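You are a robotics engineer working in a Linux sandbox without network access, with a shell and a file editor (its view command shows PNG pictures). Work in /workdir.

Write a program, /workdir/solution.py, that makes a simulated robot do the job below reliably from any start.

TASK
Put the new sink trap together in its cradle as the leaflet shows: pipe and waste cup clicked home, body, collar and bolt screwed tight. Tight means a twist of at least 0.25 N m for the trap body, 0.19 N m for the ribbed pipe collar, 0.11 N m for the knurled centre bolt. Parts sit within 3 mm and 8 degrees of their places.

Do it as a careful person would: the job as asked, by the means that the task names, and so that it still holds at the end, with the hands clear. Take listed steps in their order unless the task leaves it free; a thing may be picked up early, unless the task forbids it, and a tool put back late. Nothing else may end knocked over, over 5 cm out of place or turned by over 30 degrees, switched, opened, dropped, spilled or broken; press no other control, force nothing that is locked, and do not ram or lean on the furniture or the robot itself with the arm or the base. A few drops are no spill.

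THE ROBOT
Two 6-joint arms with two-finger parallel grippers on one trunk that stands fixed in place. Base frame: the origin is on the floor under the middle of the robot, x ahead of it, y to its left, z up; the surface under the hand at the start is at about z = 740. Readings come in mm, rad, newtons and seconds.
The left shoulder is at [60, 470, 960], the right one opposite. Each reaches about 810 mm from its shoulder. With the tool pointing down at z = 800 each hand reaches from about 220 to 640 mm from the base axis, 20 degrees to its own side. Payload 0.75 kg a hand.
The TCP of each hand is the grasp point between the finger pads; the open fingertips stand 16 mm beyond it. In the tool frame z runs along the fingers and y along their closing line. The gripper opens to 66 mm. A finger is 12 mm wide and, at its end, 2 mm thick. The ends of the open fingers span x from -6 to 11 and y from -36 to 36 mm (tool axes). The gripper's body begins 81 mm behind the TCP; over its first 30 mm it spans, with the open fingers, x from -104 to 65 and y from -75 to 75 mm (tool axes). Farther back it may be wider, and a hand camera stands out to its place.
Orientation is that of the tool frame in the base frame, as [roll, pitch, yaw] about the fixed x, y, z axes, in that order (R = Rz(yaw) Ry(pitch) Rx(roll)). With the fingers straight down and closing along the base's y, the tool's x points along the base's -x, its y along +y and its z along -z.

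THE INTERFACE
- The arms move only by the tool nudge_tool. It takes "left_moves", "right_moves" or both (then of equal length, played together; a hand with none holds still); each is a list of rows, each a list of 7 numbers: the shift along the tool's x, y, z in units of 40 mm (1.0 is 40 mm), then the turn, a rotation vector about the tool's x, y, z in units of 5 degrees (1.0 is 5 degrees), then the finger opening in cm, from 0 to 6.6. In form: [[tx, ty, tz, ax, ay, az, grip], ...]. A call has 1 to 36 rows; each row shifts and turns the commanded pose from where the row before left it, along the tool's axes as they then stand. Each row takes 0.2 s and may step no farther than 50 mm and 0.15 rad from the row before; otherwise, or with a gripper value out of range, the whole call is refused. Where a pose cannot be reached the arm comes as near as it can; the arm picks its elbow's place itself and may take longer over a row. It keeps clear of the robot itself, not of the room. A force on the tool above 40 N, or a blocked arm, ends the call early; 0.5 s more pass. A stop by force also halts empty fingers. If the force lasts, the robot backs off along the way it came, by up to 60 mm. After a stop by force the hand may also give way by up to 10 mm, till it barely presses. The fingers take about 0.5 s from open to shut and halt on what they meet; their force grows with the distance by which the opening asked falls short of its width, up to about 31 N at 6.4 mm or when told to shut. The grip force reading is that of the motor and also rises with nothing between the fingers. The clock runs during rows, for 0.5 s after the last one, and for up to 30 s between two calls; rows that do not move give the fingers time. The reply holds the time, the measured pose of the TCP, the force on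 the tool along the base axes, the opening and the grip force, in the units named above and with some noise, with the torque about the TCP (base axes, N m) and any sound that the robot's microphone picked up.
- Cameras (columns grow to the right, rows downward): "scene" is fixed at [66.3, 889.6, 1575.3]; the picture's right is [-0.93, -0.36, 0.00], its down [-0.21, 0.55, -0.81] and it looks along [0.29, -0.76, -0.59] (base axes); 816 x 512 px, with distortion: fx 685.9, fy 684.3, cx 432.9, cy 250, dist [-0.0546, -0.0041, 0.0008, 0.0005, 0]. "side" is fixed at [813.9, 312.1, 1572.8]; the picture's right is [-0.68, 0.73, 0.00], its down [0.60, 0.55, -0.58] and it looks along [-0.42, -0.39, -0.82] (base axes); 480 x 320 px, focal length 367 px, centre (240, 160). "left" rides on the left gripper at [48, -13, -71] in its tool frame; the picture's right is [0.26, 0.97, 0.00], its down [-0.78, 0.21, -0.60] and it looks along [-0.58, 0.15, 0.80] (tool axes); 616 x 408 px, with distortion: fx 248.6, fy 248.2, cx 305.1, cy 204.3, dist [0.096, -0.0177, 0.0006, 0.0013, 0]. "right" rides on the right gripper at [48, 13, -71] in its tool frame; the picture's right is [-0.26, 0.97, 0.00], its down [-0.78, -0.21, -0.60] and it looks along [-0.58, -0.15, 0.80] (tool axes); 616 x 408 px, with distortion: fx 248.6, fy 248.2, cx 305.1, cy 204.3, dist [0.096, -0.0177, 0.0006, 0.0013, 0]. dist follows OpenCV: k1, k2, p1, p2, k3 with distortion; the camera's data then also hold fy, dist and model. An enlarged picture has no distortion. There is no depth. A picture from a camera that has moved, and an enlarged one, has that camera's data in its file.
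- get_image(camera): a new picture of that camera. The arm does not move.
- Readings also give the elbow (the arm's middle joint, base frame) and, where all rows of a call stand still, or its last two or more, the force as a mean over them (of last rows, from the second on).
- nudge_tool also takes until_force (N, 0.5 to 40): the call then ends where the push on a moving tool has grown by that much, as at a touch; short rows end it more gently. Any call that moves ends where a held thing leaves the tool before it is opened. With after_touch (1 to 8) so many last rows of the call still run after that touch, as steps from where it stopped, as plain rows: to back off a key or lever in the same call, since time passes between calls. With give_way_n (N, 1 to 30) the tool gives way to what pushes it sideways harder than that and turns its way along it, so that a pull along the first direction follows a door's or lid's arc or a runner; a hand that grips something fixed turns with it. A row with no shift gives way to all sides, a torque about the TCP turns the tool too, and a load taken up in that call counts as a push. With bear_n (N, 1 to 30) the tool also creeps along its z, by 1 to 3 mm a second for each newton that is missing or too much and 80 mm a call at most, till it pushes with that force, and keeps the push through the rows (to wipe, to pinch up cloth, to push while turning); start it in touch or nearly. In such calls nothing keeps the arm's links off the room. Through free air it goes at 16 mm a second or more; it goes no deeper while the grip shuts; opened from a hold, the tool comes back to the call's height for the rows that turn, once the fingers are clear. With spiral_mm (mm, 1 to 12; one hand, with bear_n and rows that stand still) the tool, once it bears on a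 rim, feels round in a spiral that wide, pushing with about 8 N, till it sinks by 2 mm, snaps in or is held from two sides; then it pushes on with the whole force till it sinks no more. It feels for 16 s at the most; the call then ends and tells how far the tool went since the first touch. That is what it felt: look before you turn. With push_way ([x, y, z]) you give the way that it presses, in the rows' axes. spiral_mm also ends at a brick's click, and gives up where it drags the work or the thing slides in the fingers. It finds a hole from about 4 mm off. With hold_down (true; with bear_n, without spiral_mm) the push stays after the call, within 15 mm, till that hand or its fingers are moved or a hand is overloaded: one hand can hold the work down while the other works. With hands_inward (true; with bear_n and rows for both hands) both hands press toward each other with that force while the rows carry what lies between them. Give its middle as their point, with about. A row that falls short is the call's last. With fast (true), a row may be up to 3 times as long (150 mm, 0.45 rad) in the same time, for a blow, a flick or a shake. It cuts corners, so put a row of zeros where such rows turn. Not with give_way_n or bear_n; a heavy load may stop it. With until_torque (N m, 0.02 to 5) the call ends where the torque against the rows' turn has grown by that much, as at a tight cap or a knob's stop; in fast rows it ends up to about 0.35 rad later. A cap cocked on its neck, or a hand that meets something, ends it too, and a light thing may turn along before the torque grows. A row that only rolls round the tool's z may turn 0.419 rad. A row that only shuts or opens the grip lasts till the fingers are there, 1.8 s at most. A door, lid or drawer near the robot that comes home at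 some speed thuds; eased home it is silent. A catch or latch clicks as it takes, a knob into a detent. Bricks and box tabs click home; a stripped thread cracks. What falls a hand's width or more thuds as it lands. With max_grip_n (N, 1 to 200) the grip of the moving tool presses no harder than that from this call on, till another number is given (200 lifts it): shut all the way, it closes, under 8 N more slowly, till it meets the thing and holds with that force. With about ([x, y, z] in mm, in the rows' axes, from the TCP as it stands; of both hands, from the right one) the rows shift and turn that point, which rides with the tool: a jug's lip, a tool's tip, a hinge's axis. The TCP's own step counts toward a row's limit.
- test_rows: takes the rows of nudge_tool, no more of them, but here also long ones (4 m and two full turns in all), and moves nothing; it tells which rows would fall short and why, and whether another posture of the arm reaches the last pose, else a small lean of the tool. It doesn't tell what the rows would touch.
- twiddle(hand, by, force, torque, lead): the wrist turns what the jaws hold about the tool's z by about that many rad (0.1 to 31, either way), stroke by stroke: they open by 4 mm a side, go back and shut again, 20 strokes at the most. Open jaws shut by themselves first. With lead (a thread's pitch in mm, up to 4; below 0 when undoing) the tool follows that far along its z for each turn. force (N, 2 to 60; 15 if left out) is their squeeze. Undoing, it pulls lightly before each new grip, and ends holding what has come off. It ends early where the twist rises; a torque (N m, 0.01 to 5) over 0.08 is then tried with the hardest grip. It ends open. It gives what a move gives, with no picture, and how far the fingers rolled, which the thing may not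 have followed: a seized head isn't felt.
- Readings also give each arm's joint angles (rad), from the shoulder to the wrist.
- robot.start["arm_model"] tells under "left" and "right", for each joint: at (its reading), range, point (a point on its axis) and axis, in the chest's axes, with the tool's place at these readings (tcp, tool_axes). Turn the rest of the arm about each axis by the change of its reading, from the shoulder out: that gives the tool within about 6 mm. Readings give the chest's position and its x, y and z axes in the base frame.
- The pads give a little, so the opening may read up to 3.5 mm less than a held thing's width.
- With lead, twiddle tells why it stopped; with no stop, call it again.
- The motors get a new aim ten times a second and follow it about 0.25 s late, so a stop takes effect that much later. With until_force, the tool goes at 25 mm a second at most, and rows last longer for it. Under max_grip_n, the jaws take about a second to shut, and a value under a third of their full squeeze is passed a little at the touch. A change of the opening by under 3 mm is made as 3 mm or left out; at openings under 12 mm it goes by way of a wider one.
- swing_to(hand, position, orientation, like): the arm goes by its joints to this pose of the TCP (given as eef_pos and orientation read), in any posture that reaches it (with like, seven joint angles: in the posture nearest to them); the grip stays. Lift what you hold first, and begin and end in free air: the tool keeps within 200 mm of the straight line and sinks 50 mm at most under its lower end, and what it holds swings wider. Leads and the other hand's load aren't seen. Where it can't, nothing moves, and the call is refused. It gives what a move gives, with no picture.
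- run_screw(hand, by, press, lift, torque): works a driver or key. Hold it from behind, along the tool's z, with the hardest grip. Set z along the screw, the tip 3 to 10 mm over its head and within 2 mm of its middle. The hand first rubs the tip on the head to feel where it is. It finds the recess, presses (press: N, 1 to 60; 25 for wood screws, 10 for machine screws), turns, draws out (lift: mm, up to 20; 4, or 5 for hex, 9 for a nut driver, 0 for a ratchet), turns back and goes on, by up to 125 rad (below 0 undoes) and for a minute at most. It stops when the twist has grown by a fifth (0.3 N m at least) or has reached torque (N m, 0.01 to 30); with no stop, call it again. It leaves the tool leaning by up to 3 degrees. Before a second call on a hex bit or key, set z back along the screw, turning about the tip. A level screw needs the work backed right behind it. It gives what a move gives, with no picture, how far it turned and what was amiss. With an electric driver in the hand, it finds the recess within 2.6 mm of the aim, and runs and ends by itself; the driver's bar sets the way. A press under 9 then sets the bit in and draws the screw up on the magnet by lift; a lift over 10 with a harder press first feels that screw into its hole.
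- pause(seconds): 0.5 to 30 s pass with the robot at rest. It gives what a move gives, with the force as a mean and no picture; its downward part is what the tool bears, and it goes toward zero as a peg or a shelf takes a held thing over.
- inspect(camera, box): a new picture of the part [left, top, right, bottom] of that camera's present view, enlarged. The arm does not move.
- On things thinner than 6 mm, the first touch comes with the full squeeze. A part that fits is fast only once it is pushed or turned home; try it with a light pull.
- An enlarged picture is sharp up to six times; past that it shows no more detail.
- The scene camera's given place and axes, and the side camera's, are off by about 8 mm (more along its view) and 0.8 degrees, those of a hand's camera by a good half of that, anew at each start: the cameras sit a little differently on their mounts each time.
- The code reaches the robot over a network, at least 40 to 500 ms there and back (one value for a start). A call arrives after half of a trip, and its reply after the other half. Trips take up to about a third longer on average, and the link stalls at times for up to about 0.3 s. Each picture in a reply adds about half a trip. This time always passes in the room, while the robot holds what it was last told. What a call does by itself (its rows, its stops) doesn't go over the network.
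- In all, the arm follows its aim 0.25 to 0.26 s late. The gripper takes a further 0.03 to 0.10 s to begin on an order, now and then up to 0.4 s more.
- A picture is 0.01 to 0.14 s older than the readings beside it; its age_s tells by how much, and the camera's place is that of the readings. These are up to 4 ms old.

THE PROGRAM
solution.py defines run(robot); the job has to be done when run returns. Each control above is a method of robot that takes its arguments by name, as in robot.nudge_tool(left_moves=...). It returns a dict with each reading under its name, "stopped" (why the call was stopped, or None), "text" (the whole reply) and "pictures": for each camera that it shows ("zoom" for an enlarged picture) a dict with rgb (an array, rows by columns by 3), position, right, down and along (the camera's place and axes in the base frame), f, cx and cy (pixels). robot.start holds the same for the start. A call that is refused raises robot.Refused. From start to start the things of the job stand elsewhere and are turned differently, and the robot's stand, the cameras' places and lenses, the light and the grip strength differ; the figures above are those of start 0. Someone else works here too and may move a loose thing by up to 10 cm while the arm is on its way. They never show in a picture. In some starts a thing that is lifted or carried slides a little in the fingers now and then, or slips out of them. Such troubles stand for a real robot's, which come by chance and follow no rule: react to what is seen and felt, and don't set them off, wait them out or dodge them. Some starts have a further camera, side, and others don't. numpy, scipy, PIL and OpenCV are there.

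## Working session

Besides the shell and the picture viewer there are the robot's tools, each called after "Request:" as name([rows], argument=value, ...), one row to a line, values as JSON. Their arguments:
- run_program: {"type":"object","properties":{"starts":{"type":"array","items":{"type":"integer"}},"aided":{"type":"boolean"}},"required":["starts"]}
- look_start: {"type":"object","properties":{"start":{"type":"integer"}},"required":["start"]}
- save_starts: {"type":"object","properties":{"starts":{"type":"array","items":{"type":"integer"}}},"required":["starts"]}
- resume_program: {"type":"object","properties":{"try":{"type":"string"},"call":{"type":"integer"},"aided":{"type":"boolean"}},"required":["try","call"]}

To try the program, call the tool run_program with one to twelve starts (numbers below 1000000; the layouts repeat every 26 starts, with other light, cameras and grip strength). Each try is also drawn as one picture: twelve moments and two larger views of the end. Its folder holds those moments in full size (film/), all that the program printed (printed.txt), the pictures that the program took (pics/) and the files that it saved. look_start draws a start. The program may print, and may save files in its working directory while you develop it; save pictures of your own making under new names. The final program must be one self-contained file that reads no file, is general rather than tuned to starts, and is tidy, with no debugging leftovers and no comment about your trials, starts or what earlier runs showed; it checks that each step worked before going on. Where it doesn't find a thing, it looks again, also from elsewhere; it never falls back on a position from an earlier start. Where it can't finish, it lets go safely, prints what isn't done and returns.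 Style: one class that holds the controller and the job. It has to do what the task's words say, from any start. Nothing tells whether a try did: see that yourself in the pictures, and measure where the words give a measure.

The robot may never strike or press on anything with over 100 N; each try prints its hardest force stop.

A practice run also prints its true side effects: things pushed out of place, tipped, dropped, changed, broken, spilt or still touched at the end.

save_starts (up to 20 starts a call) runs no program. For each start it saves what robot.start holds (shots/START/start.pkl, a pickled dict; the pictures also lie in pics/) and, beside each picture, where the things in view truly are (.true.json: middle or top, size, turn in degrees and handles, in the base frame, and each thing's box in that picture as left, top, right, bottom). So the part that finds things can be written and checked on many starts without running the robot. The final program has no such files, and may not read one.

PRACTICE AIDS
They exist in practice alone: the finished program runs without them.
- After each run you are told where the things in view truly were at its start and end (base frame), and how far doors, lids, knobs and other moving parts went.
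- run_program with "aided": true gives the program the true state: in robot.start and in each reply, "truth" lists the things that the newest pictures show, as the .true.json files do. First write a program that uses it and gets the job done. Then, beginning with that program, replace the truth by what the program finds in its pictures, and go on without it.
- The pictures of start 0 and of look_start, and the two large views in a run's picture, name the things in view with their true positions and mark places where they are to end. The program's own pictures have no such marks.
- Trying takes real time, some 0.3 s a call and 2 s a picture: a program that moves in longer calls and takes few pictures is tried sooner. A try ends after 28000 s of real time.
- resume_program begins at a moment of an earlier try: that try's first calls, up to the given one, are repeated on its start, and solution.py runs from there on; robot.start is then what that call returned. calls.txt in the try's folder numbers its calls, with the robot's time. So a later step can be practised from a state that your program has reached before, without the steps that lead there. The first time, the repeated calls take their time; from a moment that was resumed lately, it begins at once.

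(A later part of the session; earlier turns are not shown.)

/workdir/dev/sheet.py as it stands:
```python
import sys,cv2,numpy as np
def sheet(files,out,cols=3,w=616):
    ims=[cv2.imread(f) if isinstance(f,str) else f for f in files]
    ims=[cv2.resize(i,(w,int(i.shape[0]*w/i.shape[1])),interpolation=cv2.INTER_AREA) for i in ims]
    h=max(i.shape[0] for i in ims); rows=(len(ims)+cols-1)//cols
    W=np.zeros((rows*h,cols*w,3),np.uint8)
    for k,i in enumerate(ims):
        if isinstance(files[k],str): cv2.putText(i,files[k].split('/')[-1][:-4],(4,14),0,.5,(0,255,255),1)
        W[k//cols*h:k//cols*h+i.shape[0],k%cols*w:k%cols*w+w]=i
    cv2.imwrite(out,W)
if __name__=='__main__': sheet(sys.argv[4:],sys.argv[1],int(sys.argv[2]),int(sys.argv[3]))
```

View /workdir/runs/060_start10/film.png

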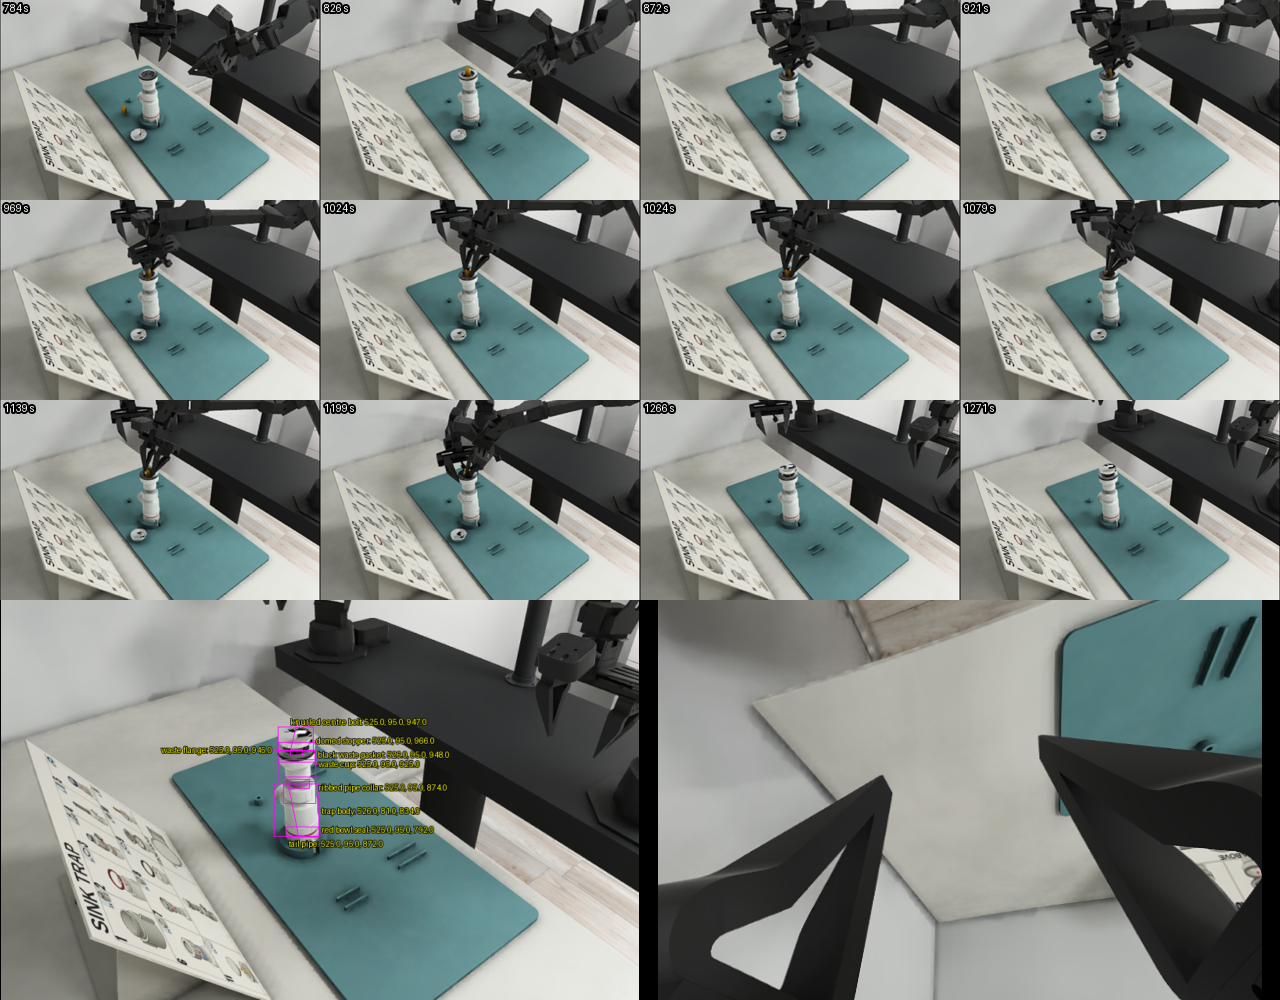

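View /workdir/pics/leaflet.png

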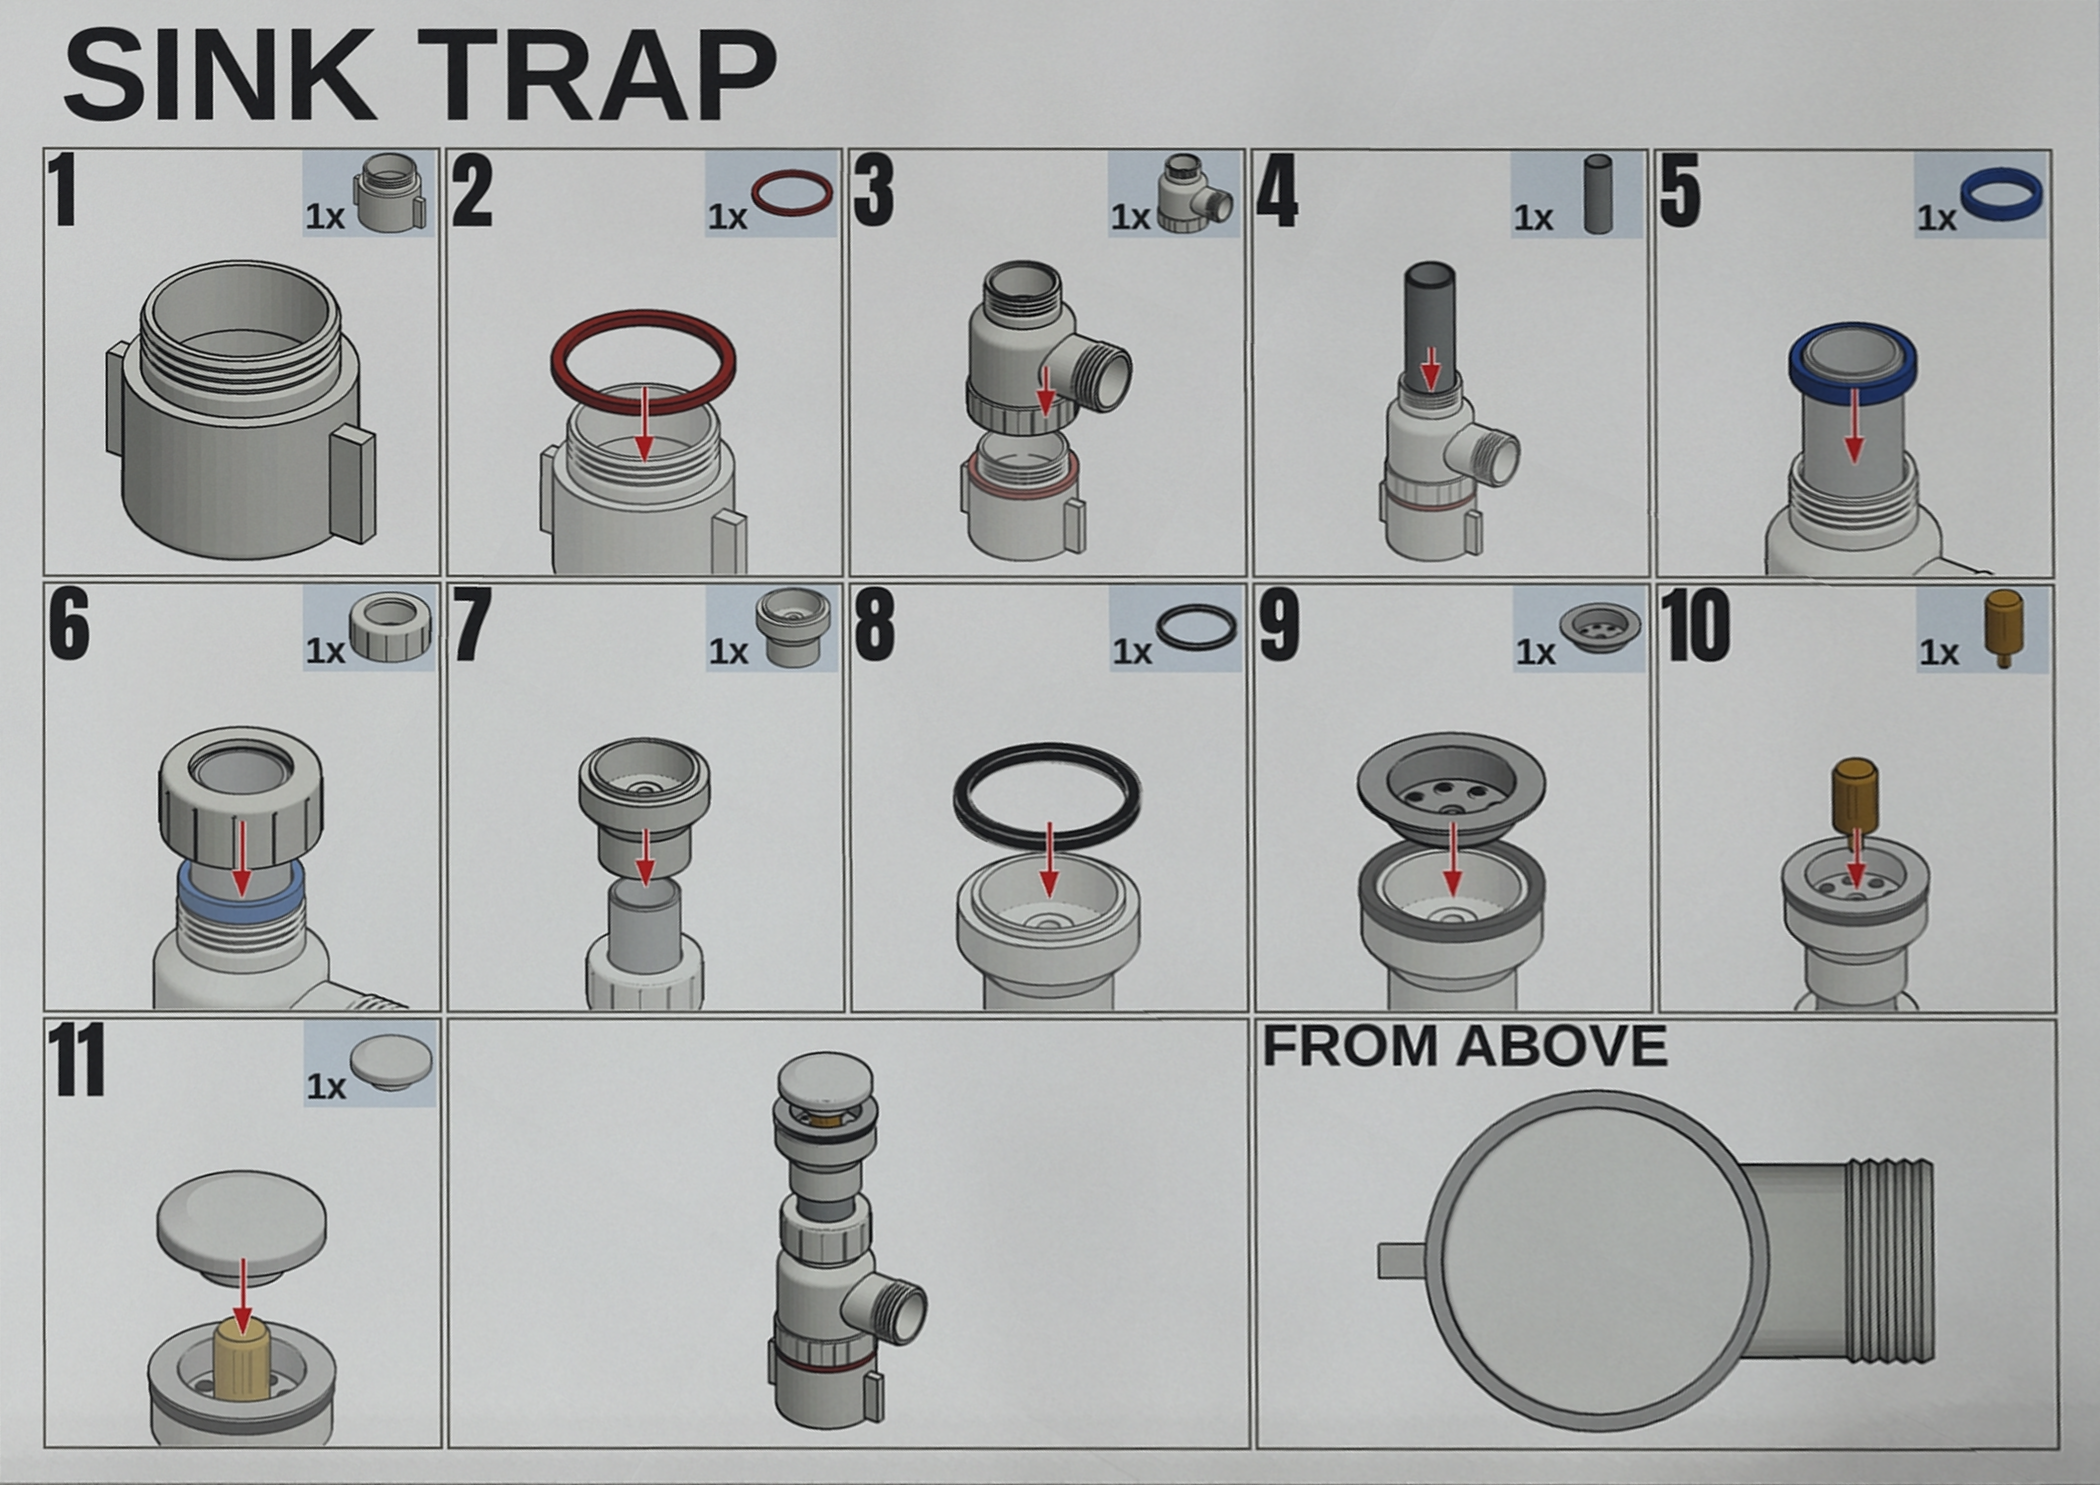

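```bash
cd /workdir/runs/060_start10; python ../../dev/sheet.py /tmp/s.jpg 3 520 dbg_251.jpg dbg_253.jpg dbg_255.jpg dbg_257.jpg dbg_264.jpg dbg_265.jpg; cat ../../dev/t_profile.py
```

```text
import sys; sys.path.insert(0,'/workdir/dev')
from lab import *
def profile(vs,guesses,shape,p0,free,spread=6,span=1.2,loose=freedom(6,5)):
    p0=np.array(p0,float); ats=[]
    for v,g in zip(vs,guesses):
        rs=[fit(shape(p0),shifted(g,np.random.default_rng(j).normal(size=3)*spread),[v],loose) for j in range(25)]
        best=max(rs,key=lambda r:r.score*(r.count>40)); print('%.2f'%best.score,best.pose[:3,3],best.pose[:2,2]/DEG); ats.append(best.pose)
    def rate(p,show=False):
        rs=[refine(shape(p),at,[v],freedom(1,1.5),at[:3,3],(),np.zeros(6),(0.9,0.5,0.3,0.2)) for v,at in zip(vs,ats)]
        if show:
            print(p,[round(r.score,2) for r in rs],[r.pose[:2,2]/DEG for r in rs]); cv2.imwrite('/tmp/s.jpg',np.hstack([draw(v,[placed(shape(p),r.pose)],scale=1.5,spacing=5)[:,170:760] for v,r in zip(vs,rs)]))
        return -np.mean([r.score for r in rs])
    for it in range(3):
        for i in free:
            c=[p0+np.eye(len(p0))[i]*d for d in np.linspace(-span,span,13)]; s=[rate(p)+.003*abs(p-p0).sum() for p in c]; p0=c[np.argmin(s)]
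            if it==2: print(i,np.round(s,2))
    rate(p0,True)
```

View /tmp/s.jpg

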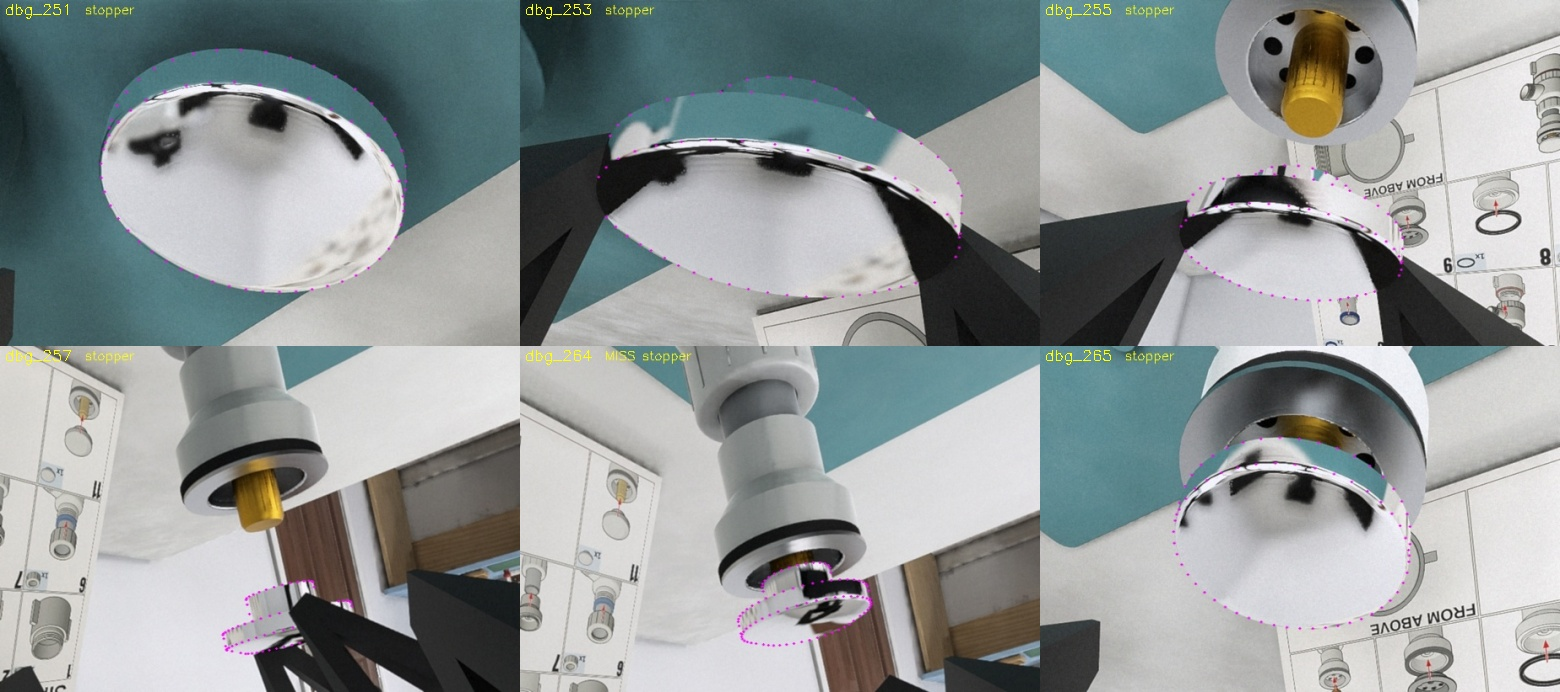

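```bash
cd /workdir; cat src/b_vision.py src/c_fit.py; cat dev/common.py | head -40
```

```text
# ---------------------------------------------------------------- solids and their outlines

def lathe(section, colour, at=np.eye(4)):
    """A solid of revolution. The section runs counter-clockwise through (radius, height, marks);
    'c' marks a crease that shows as an edge, 'x' a face after it whose outline is not to be trusted."""
    corners = np.array([c[:2] for c in section], float)
    marks = [c[2] if len(c) > 2 else '' for c in section]
    sides = np.roll(corners, -1, 0) - corners
    middle = np.array([0, (corners[:, 1].min() + corners[:, 1].max()) / 2])
    return Record(corners=corners, sides=sides, normals=unit(sides[:, ::-1] * (1, -1)), planes=None,
                  crease=np.array(['c' in m for m in marks]), plain=np.array(['x' not in m for m in marks]),
                  middle=middle[1] * Z, radius=norm(corners - middle).max(), at=at, colour=colour, hides=True)


def prism(bottom, top, colour, skip=(), hides=True):
    """A convex solid between two polygons; skip names the edges ('bottom', 'top', 'side') that don't show."""
    bottom, top = np.array(bottom, float), np.array(top, float)
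    n, middle = len(bottom), (bottom.mean(0) + top.mean(0)) / 2
    faces = [(bottom[i], bottom[(i + 1) % n], top[i]) for i in range(n)] + [bottom[:3], top[:3]]
    normals = unit(np.array([np.cross(b - a, c - a) for a, b, c in faces]))
    normals *= np.sign([normal @ (face[0] - middle) for normal, face in zip(normals, faces)])[:, None]
    edges = [edge for i in range(n) for name, *edge in (('bottom', bottom[i], bottom[(i + 1) % n], i, n),
                                                        ('top', top[i], top[(i + 1) % n], i, n + 1),
                                                        ('side', bottom[i], top[i], i, (i - 1) % n))
             if name not in skip]
    return Record(normals=normals, planes=np.array([normal @ face[0] for normal, face in zip(normals, faces)]),
                  edges=edges, middle=middle, radius=norm(np.r_[bottom, top] - middle).max(),
                  at=np.eye(4), colour=colour, hides=hides)


def subdivide(counts):
    """For lines cut into so many pieces each: every piece's line and the share of it at its middle."""
    which = np.repeat(np.arange(len(counts)), counts)
    return which, (np.arange(len(which)) - (np.cumsum(counts) - counts)[which] + 0.5) / counts[which]


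def prism_outline(solid, eye, spacing):
    """Points, tangents and outward normals of a prism's contour, in its own frame, and that they are contour."""
    if not solid.edges:
        return np.zeros((0, 10))
    a, b, first, second = map(np.array, zip(*solid.edges))
    facing = solid.normals @ eye > solid.planes
    i, share = subdivide((norm(b - a) / spacing + 2).astype(int) * (facing[first] != facing[second]))
    return np.c_[a[i] + share[:, None] * (b - a)[i], unit(b - a)[i],
                 unit(solid.normals[first] + solid.normals[second])[i], np.ones(len(i))]


def lathe_outline(solid, eye, spacing):
    """Points, tangents and outward normals of a lathe's edges, in its own frame, and whether they are contour."""
    away, bearing = np.hypot(*eye[:2]) + 1e-6, heading(eye)
    r, z = solid.corners.T
    after, before = solid.normals, np.roll(solid.normals, 1, 0)
    shown = (r > 0) & (solid.crease | (solid.plain & np.roll(solid.plain, 1)))
    i, share = subdivide((2 * np.pi * r / spacing + 6).astype(int) * shown)
    angle = 2 * np.pi * share
    front = [n[i, 0] * (away * np.cos(angle) - r[i]) + n[i, 1] * (eye[2] - z[i]) > 0 for n in (before, after)]
    contour = (front[0] != front[1]) & (before[:, 0] * after[:, 1] > before[:, 1] * after[:, 0])[i]
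    keep = contour | (front[0] & front[1] & solid.crease[i])
    i, angle, contour = i[keep], angle[keep] + bearing, contour[keep]
    c, s, out = np.cos(angle), np.sin(angle), unit(before + after)[i]
    rows = [np.stack([r[i] * c, r[i] * s, z[i], -s, c, 0 * c, out[:, 0] * c, out[:, 0] * s, out[:, 1], contour], 1)]
    cosine = (r - after[:, 1] * (eye[2] - z) / np.maximum(after[:, 0], 0.05)) / away
    shown = solid.plain & (after[:, 0] > 0.05) & (np.abs(cosine) < 1)
    i, share = subdivide((norm(solid.sides) / spacing + 0.5).astype(int) * shown)
    flat = np.stack([solid.corners[i] + share[:, None] * solid.sides[i], unit(solid.sides)[i], after[i]], 1)
    for side in (1, -1):
        angle = bearing + side * np.arccos(cosine[i])[:, None]
        vectors = np.stack([flat[..., 0] * np.cos(angle), flat[..., 0] * np.sin(angle), flat[..., 1]], -1)
        rows.append(np.c_[vectors.reshape(-1, 9), np.ones(len(i))])
    return np.concatenate(rows)


def blocked(solid, points, eye):
    """Which of the points the solid hides from the eye, all in the solid's frame."""
    rays = eye - points
    with np.errstate(divide='ignore', invalid='ignore'):
        if solid.planes is not None:
            slope = rays @ solid.normals.T
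            cut = (solid.planes - points @ solid.normals.T) / slope
            enter = np.where(slope < 0, cut, 0).max(1, initial=0)
            return enter < np.where(slope > 0, cut, 1).min(1, initial=1)
        rise = np.where(np.abs(solid.sides[:, 1]) < 1e-3, 1e-3, solid.sides[:, 1])
        taper, height = solid.sides[:, 0] / rise, points[:, 2:] - solid.corners[:, 1]
        r, growth = solid.corners[:, 0] + taper * height, taper * rays[:, 2:]
        a = (rays[:, :2] ** 2).sum(1)[:, None] - growth ** 2
        b = (rays[:, :2] * points[:, :2]).sum(1)[:, None] - r * growth
        root = np.sqrt(b * b - a * ((points[:, :2] ** 2).sum(1)[:, None] - r * r))
        hit = np.zeros(len(points), bool)
        for t in ((root - b) / a, (-root - b) / a):
            share = (height + t * rays[:, 2:]) / rise
            hit |= ((t > 0) & (t < 1) & (share >= 0) & (share <= 1)).any(1)
    return hit


def in_sight(points, eye, solids):
    """Which of the points none of the solids hides from the eye."""
    free = np.ones(len(points), bool)
    if len(solids) and len(points):
        middles = np.array([carry(solid.at, solid.middle) for solid in solids]) - eye
        radii = np.array([solid.radius for solid in solids])
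        radii *= [solid.hides for solid in solids]
        along = unit(points - eye) @ middles.T
        near = ((middles ** 2).sum(1) - along ** 2 < radii ** 2) & (along - radii < norm(points - eye)[:, None])
        for k in np.flatnonzero(near.any(0)):
            chosen, back = near[:, k] & free, inverse(solids[k].at)
            free[chosen] = ~blocked(solids[k], carry(back, points[chosen]), carry(back, eye))
    return free


def placed(solids, at):
    """Copies of the solids, moved by a pose."""
    return [Record(**{**vars(solid), 'at': at @ solid.at}) for solid in solids]


def outline(solids, view, apart, others=(), border=3):
    """The edge points, so many pixels or mm apart, that the view should show of the solids, with the others in the way."""
    eye, rows = view.pose[:3, 3], []
    for solid in solids:
        spacing = apart * max(0.6, pixel_size(view, carry(solid.at, solid.middle)))
        part = (lathe_outline if solid.planes is None else prism_outline)(solid, carry(inverse(solid.at), eye), spacing)
        vectors = (part[:, :9].reshape(-1, 3) @ solid.at[:3, :3].T).reshape(-1, 9)
        vectors[:, :3] += solid.at[:3, 3]
        rows.append(np.c_[vectors, part[:, 9], np.full(len(part), solid.colour)])
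    rows = np.concatenate(rows)
    rows = rows[in_sight(rows[:, :3] + 0.1 * rows[:, 6:9], eye, solids)]
    whole = len(rows)
    rows = rows[in_picture(view, rows[:, :3], border)]
    rows = rows[in_sight(rows[:, :3] + 0.7 * rows[:, 6:9], eye, others)]
    points = rows[:, :3]
    pixels, ahead, outside = project(view, np.array([points, points + 0.1 * rows[:, 3:6], points + 0.1 * rows[:, 6:9]]))
    across = unit(ahead - pixels)[:, ::-1] * (1, -1)
    across *= np.where(((outside - pixels) * across).sum(1) < 0, -1, 1)[:, None]
    return Record(points=points, pixels=pixels, across=across, contour=rows[:, 9] > 0,
                  colours=rows[:, 10].astype(int), whole=whole)


# ---------------------------------------------------------------- pictures

WHITE, STEEL, RED, BLUE, BLACK, BRASS, TEAL, CHROME = range(8)


def white_balance(picture):
    """Gains that make the pale things in a picture neutral."""
    rgb = np.asarray(picture['rgb'])[..., :3].reshape(-1, 3)
    darkest = rgb.min(1)
    return (200 / np.maximum(np.median(rgb[darkest >= np.percentile(darkest, 80)], 0), 60)).astype(np.float32)


def make_view(picture, gains):
    axes = Rotation.from_matrix(np.c_[picture['right'], picture['down'], picture['along']]).as_matrix()
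    given = pose(picture['position'], axes)
    lens = np.zeros(5) if picture.get('dist') is None else np.asarray(picture['dist'], float)
    return Record(given=given, pose=given, focal=np.array([picture['f'], picture.get('fy') or picture['f']]),
                  centre=np.array([picture['cx'], picture['cy']]) - 0.5, lens=lens,
                  rgb=np.asarray(picture['rgb'])[..., :3] * gains, cache={},
                  size=np.array(np.shape(picture['rgb'])[1::-1]))


def project(view, points):
    local = carry(inverse(view.pose), points)
    flat = np.clip(local[..., :2] / np.maximum(local[..., 2:], 1e-3), -20, 20)
    if view.lens.any():
        k1, k2, p1, p2, k3 = view.lens
        x, y = flat[..., 0], flat[..., 1]
        r2 = np.minimum(x * x + y * y, 3.0)
        gain = 1 + r2 * (k1 + r2 * (k2 + r2 * k3))
        flat = np.stack([x * gain + 2 * p1 * x * y + p2 * (r2 + 2 * x * x),
                         y * gain + p1 * (r2 + 2 * y * y) + 2 * p2 * x * y], -1)
    return flat * view.focal + view.centre


def in_picture(view, points, border=0):
    pixels = project(view, points)
    ahead = (points - view.pose[:3, 3]) @ view.pose[:3, 2] > 10
    return ahead & (pixels > border).all(-1) & (pixels < view.size - 1 - border).all(-1)


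def ground(view, pixels, height):
    """Where the lines of sight through the pixels meet a level plane."""
    camera = np.array([[view.focal[0], 0, view.centre[0]], [0, view.focal[1], view.centre[1]], [0, 0, 1]])
    flat = cv2.undistortPoints(np.asarray(pixels, float).reshape(-1, 1, 2), camera, view.lens)[:, 0]
    rays = np.c_[flat, np.ones(len(flat))] @ view.pose[:3, :3].T
    return view.pose[:3, 3] + rays * ((height - view.pose[2, 3]) / np.minimum(rays[:, 2:], -1e-3))


def likeness(rgb, colour):
    """How well, from 0 to 1, the pixels suit a material."""
    r, g, b = np.moveaxis(np.log(rgb + 12), -1, 0)
    light, cool = (r + g + b) / 3, (g + b) / 2 - r
    if colour in (WHITE, STEEL):
        fit = np.minimum((0.42 - np.abs(cool)) / 0.2, (light - (3.9 if colour == WHITE else 3.6)) / 0.5)
    elif colour == RED:
        fit = (r - np.maximum(g, b) - 0.15) / 0.3
    elif colour == BLUE:
        fit = (b - np.maximum(g, r) - 0.2) / 0.25
    elif colour == BLACK:
        fit = np.minimum((0.3 - cool) / 0.15, (4.6 - light) / 0.4)
    elif colour == BRASS:
        fit = ((r + g) / 2 - b - 0.15) / 0.3
    elif colour == TEAL:
        fit = np.minimum((cool - 0.15) / 0.15, (0.35 - np.abs(b - g)) / 0.1)
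    else:
        fit = np.ones_like(light)
    return np.clip(fit, 0, 1)


def smoothed(view, blur):
    key = round(np.log2(blur) * 2)
    if key not in view.cache:
        view.cache[key] = cv2.GaussianBlur(view.rgb, (0, 0), 2 ** (key / 2))
    return view.cache[key]


def sample(image, pixels):
    return cv2.remap(image, pixels.astype(np.float32), None, cv2.INTER_LINEAR, borderMode=cv2.BORDER_REPLICATE)


def edge_strength(view, edges, step, reach):
    """The strength, from 0 to 1, of a suitable edge at each step along each point's normal, and its raw slope."""
    image = smoothed(view, max(0.5, 0.6 * step))
    offsets = step * np.arange(-reach - 4, reach + 2)
    line = edges.pixels[:, None] + offsets[:, None] * edges.across[:, None]
    sideways = step * edges.across[:, None, ::-1] * (1, -1)
    strips = [sample(image, line + k * sideways) for k in (-1.2, 0, 1.2)]
    rgb = sum(strips) / 3
    tone = np.sqrt(rgb + 8)
    slope = norm(tone[:, 5:] - tone[:, 3:-2])
    stray = norm(np.sqrt(strips[0] + 8) - np.sqrt(strips[2] + 8))[:, 4:-1]
    strength = np.maximum(slope - 0.6 * stray, 0) ** 2
    strength = strength / (strength + 0.5 ** 2)
    for colour in set(edges.colours):
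        chosen = (edges.colours == colour) & edges.contour
        inside = likeness(rgb[chosen], colour)
        strength[chosen] *= 0.15 + 0.85 * np.maximum(inside[:, :-5], inside[:, 2:-3])
    return strength, norm(rgb[:, 5:] - rgb[:, 3:-2])


def motion(view, edges, about):
    """Pixels that each edge point moves for a shift and a turn of its solid about a point."""
    flow = np.stack([project(view, edges.points + 0.01 * axis) - edges.pixels for axis in (X, Y, Z)], -1) / 0.01
    return np.concatenate([flow, np.cross((edges.points - about)[:, None], flow)], -1)


def pixel_size(view, point):
    """The width of a pixel at the point, in mm."""
    return norm(point - view.pose[:3, 3]) / view.focal[0]


# ---------------------------------------------------------------- fitting solids to pictures

def edge_maps(view, step):
    """The picture at a coarser step, and its edge strength across each of eight directions."""
    key = ('maps', step)
    if key not in view.cache:
        size = np.maximum(view.size // step, 4).astype(int)
        image = smoothed(view, max(0.5, 0.5 * step))
        rgb = cv2.warpAffine(image, np.array([[1 / step, 0, 0], [0, 1 / step, 0]]), tuple(size))
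        tone = np.sqrt(rgb + 8)
        dx, dy = (cv2.Sobel(tone, cv2.CV_32F, *order) / 4 for order in ((1, 0), (0, 1)))
        slopes = np.array([norm(dx * np.cos(a) + dy * np.sin(a)) for a in np.arange(8) * np.pi / 8], np.float32)
        maps = np.maximum(slopes - 0.8 * np.roll(slopes, 4, 0), 0) ** 2
        maps = 0.6 * maps / (maps + 0.6 ** 2) + 0.4 * maps / (maps + 3.0 ** 2)
        maps[:, [0, -1]] = maps[:, :, [0, -1]] = 0.15
        view.cache[key] = rgb, maps
    return view.cache[key]


def match(view, edges, pixels, step):
    """The mean edge strength for each of many placings (first axis) of the edge points."""
    rgb, maps = edge_maps(view, step)
    height, width = maps.shape[1:]

    def index(at):
        at = np.rint(at / step).astype(np.int32)
        return np.clip(at[..., 1], 0, height - 1) * width + np.clip(at[..., 0], 0, width - 1)

    direction = np.rint(np.arctan2(edges.across[:, 1], edges.across[:, 0]) / (np.pi / 8)).astype(int) % 8
    strength = maps.ravel()[direction * height * width + index(pixels)]
    for colour in set(edges.colours):
        key = ('like', step, colour)
        if key not in view.cache:
            view.cache[key] = (0.15 + 0.85 * likeness(rgb, colour)).ravel()
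        chosen = edges.colours == colour
        inside = pixels[:, chosen] - 1.3 * step * edges.across[chosen] * edges.contour[chosen, None]
        strength[:, chosen] *= view.cache[key][index(inside)]
    return strength.mean(1)


def moved(at, change, about):
    return shifted(turned(at, change[3:], about), change[:3])


def freedom(shift, tilt, spin=0.0, axes=np.eye(3)):
    """Columns of one standard deviation each: shifts in mm and turns in degrees along the given axes."""
    result = np.zeros((6, 6))
    result[:3, :3] = axes * shift
    result[3:, 3:] = axes * (np.r_[np.ones(2) * tilt, spin] * DEG)
    return result


def search(solids, at, view, loose, about, others, count=3):
    """The few most promising changes of pose within the freedom, by random trials that close in on the best."""
    size = pixel_size(view, about)
    edges = outline(placed(solids, at), view, 4, others)
    if len(edges.points) < 12:
        return []
    flow = motion(view, edges, about) @ loose
    spread, mix = np.linalg.svd((flow * edges.across[..., None]).sum(1) / np.sqrt(len(flow)), full_matrices=False)[1:]
    if spread[0] < max(0.7, 0.25 / size):
        return []
    loose, flow = loose @ mix.T, (flow @ mix.T).reshape(-1, 6).astype(np.float32)
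    random = np.random.default_rng(0)
    fine = 2 ** max(0, round(np.log2(0.6 / size)))
    coarse = int(np.clip(2 ** round(np.log2(max(spread[0] / 5, 1))), fine, max(fine, 2 ** int(np.log2(2.6 / size + 1)))))

    def rate(trials, step):
        pixels = edges.pixels.astype(np.float32) + (trials.astype(np.float32) @ flow.T).reshape(len(trials), -1, 2)
        return match(view, edges, pixels, step) - 0.004 * (trials ** 2).sum(1)

    number = int(np.clip(np.prod(np.maximum(3 * spread / coarse, 1)), 200, 5000))
    trials = random.normal(size=(number, 6)) * np.where(spread > 0.4 * spread[0], 1.3, 0.9)
    trials[0] = 0
    for step, keep in ((coarse, 30), (coarse, 16), (max(fine, coarse // 2), 8), (fine, 6)):
        trials, best = trials[np.argsort(-rate(trials, step))], []
        while len(trials) and len(best) < min(keep, number // 40):
            best.append(trials[0])
            trials = trials[norm((trials - trials[0]) * spread) > step]
        jitter = random.normal(size=(len(best), 40, 6)) * np.minimum(0.7 * step / np.maximum(spread, 1e-6), 0.6)
        jitter[:, 0] = 0
        tried = np.array(best)[:, None] + jitter
        scores = rate(tried.reshape(-1, 6), step).reshape(len(best), -1)
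        trials = np.take_along_axis(tried, np.argsort(-scores, 1)[:, :3, None], 1).reshape(-1, 6)
    return [loose @ trial for trial in best[:count]]


def refine(solids, at, views, loose, about, others, start, widths):
    """Least squares on the nearest edges, within narrowing widths (mm)."""
    state = np.linalg.lstsq(loose, start, rcond=1e-6)[0]
    result = Record(pose=at, change=np.zeros(6), score=0.0, count=0, seen=0.0, spread=loose @ loose.T, strain=0.0)
    for width in widths:
        now = moved(at, loose @ state, about)
        pivot = about + (loose @ state)[:3]
        batches, whole = [], 0
        for view in views:
            size = pixel_size(view, pivot)
            edges = outline(placed(solids, now), view, 2.5, others)
            whole += edges.whole
            if len(edges.points):
                step = max(0.8, 0.55 * width / size)
                strength, slope = edge_strength(view, edges, step, 6)
                left, middle, right = slope[:, :-2], slope[:, 1:-1], slope[:, 2:]
                peak = (middle >= left) & (middle > right)
                where = np.arange(-5, 6) + np.where(peak, (left - right) / np.minimum(2 * (left - 2 * middle + right), -1e-6), 0)
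                weight = peak * strength[:, 1:-1]
                batches.append(((motion(view, edges, pivot) * edges.across[..., None]).sum(1) @ loose / step,
                                where, weight, weight * np.sqrt(middle / (slope.max(1, keepdims=True) + 1e-6))))
        if sum(len(batch[0]) for batch in batches) < 12:
            return result
        slopes, where, strength, weight = (np.concatenate(column) for column in zip(*batches))
        rows, change = np.arange(len(where)), np.zeros(6)
        for sigma in (2.2, 1.6, 1.2, 0.9, 0.9):
            miss = where - (slopes @ change)[:, None]
            votes = weight * np.exp(-0.5 * (miss / sigma) ** 2)
            pick = votes.argmax(1)
            trust = np.maximum(votes[rows, pick] - 0.08, 0) * 0.27
            normal = slopes.T @ (slopes * trust[:, None]) + np.eye(6)
            change = np.linalg.solve(normal, slopes.T @ (trust * where[rows, pick]) - state)
        state = state + change
        support = (strength * np.exp(-0.5 * (miss / 1.0) ** 2)).max(1)
        result = Record(pose=moved(at, loose @ state, about), change=loose @ state, score=float(support.mean()),
                        count=len(rows), seen=len(rows) / max(whole, 1), strain=float(state @ state),
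                        spread=loose @ np.linalg.solve(normal, loose.T))
    return result


def fit(solids, at, views, loose, centre=(0, 0, 0), others=()):
    """The pose near a guess at which the solids' outline best suits the views."""
    about = carry(at, centre)
    starts = [np.zeros(6)] + search(solids, at, views[0], loose, about, others)
    rough = [refine(solids, at, views, loose, about, others, start, (0.9, 0.5)) for start in starts]
    best = max(rough, key=lambda r: r.score - 0.004 * r.strain)
    return refine(solids, at, views, loose, about, others, best.change, (0.5, 0.3, 0.2))


def attitudes(solid, low, high):
    """Poses in which a lathe rests over the origin, tilted toward all sides by between so many degrees."""
    apart = 8 / max(solid.middle[2], 30)
    axes = np.concatenate([spun(Z, np.arange(count) * 2 * np.pi / count) @ spun(Y, tilt)
                           for tilt in np.arange(low * DEG, high * DEG + 1e-6, apart)
                           for count in [1 + int(2 * np.pi * np.sin(tilt) / apart)]])
    points = outer_points([solid]) - solid.middle
    return pose(-(axes[:, 2, :3] @ points.T).min(1)[:, None] * Z, axes[:, :3, :3]) @ pose(-solid.middle)


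def scan(solids, view, poses, reach):
    """For each pose, the level shift within a reach (mm) at which the solids suit a view best: (score, pose, view)."""
    found, steps = [], np.arange(-reach, reach + 1, 2.5)
    grid = np.stack(np.meshgrid(steps, steps, 0), -1).reshape(-1, 3).astype(np.float32)
    for at in poses:
        middle = carry(at, solids[0].middle)
        size = pixel_size(view, middle)
        shifts = grid[in_picture(view, middle + grid, 10 / size)]
        if len(shifts):
            edges = outline(placed(solids, at), view, solids[0].radius / 6 / max(size, 0.6), border=-np.inf)
            flow = motion(view, edges, middle)[..., :3].reshape(-1, 3).astype(np.float32)
            pixels = edges.pixels.astype(np.float32) + (shifts @ flow.T).reshape(len(shifts), -1, 2)
            scores = match(view, edges, pixels, int(np.clip(round(2.2 / size), 1, 8)))
            found.append((scores.max(), shifted(at, shifts[scores.argmax()]), view))
    return found


def teal_board(views):
    """The pose at which the board covers the most teal in the views."""
    cell, corner = 5.0, np.array([-100, -900])
    xs, ys = np.meshgrid(np.arange(240), np.arange(360))
    places = np.stack([corner[0] + cell * xs, corner[1] + cell * ys, BOARD_Z + 0 * xs], -1)
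    votes = np.zeros(xs.shape, np.float32)
    for view in views:
        rgb = sample(view.rgb, project(view, places))
        votes += in_picture(view, places) * (2 * likeness(rgb, TEAL) - likeness(rgb, WHITE) - 0.1)
    best = []
    reach = np.stack([*np.meshgrid(*[np.arange(-90, 91) * cell] * 2), np.zeros((181, 181))], -1)
    for angle in np.arange(-30, 31, 2) * DEG:
        local = carry(spun(Z, -angle), reach)
        covered = ((local >= BOARD_LOW) & (local <= BOARD_HIGH)).all(-1).astype(np.float32)
        sums = cv2.filter2D(votes, -1, covered, borderType=cv2.BORDER_CONSTANT)
        best.append((sums.max(), angle, sums.argmax()))
    _, angle, index = max(best)
    return pose(places.reshape(-1, 3)[index], turn(angle * Z))
import sys,json,glob,pickle,os,time
import numpy as np, cv2
sys.path.insert(0,'/workdir/dev')
from sheet import sheet
def load_src(g):
    text=''.join(open(f).read() for f in sorted(glob.glob('/workdir/src/*.py')))
    path='/tmp/all_src_%d.py'%os.getuid()
    if not os.path.exists(path) or open(path).read()!=text: open(path,'w').write(text)
    exec(compile(text,path,'exec'),g)
load_src(globals())
np.set_printoptions(precision=2,suppress=True,linewidth=160)
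def load(png):
    j=json.load(open(png[:-4]+'.json')); j['rgb']=cv2.imread(png)[...,::-1]; v=make_view(j,np.ones(3,np.float32)); v.name=png; return v
def truth(s):
    d={}
    for f in glob.glob(f'/workdir/shots/{s}/pics/*.true.json'):
        for t in json.load(open(f))['things']: d[t['name']]=t
    return d
def draw(v,groups,others=(),scale=1,text='',spacing=4):
    im=cv2.resize(v.rgb[...,::-1].clip(0,255).astype(np.uint8),None,fx=scale,fy=scale,interpolation=cv2.INTER_CUBIC)
    cols=[(255,0,255),(0,255,0),(0,160,255),(255,255,0),(0,0,255),(255,100,0),(0,255,255)]
    for k,s in enumerate(groups):
        e=outline(s,v,spacing,others)
        for p in e.pixels: cv2.circle(im,tuple(int(x*16) for x in (p+.5)*scale-.5),14,cols[k%7],-1,cv2.LINE_AA,4)
    if text: cv2.putText(im,text,(4,16),0,.5,(0,255,255),1)
    return im
CAMN={h:pose([48,-12.8*s,-71],Rotation.from_matrix(np.array([[.256*s,.967,0],[-.776,.205*s,-.597],[-.577,.153*s,.802]]).T).as_matrix()) for h,s in(('left',1),('right',-1))}
```

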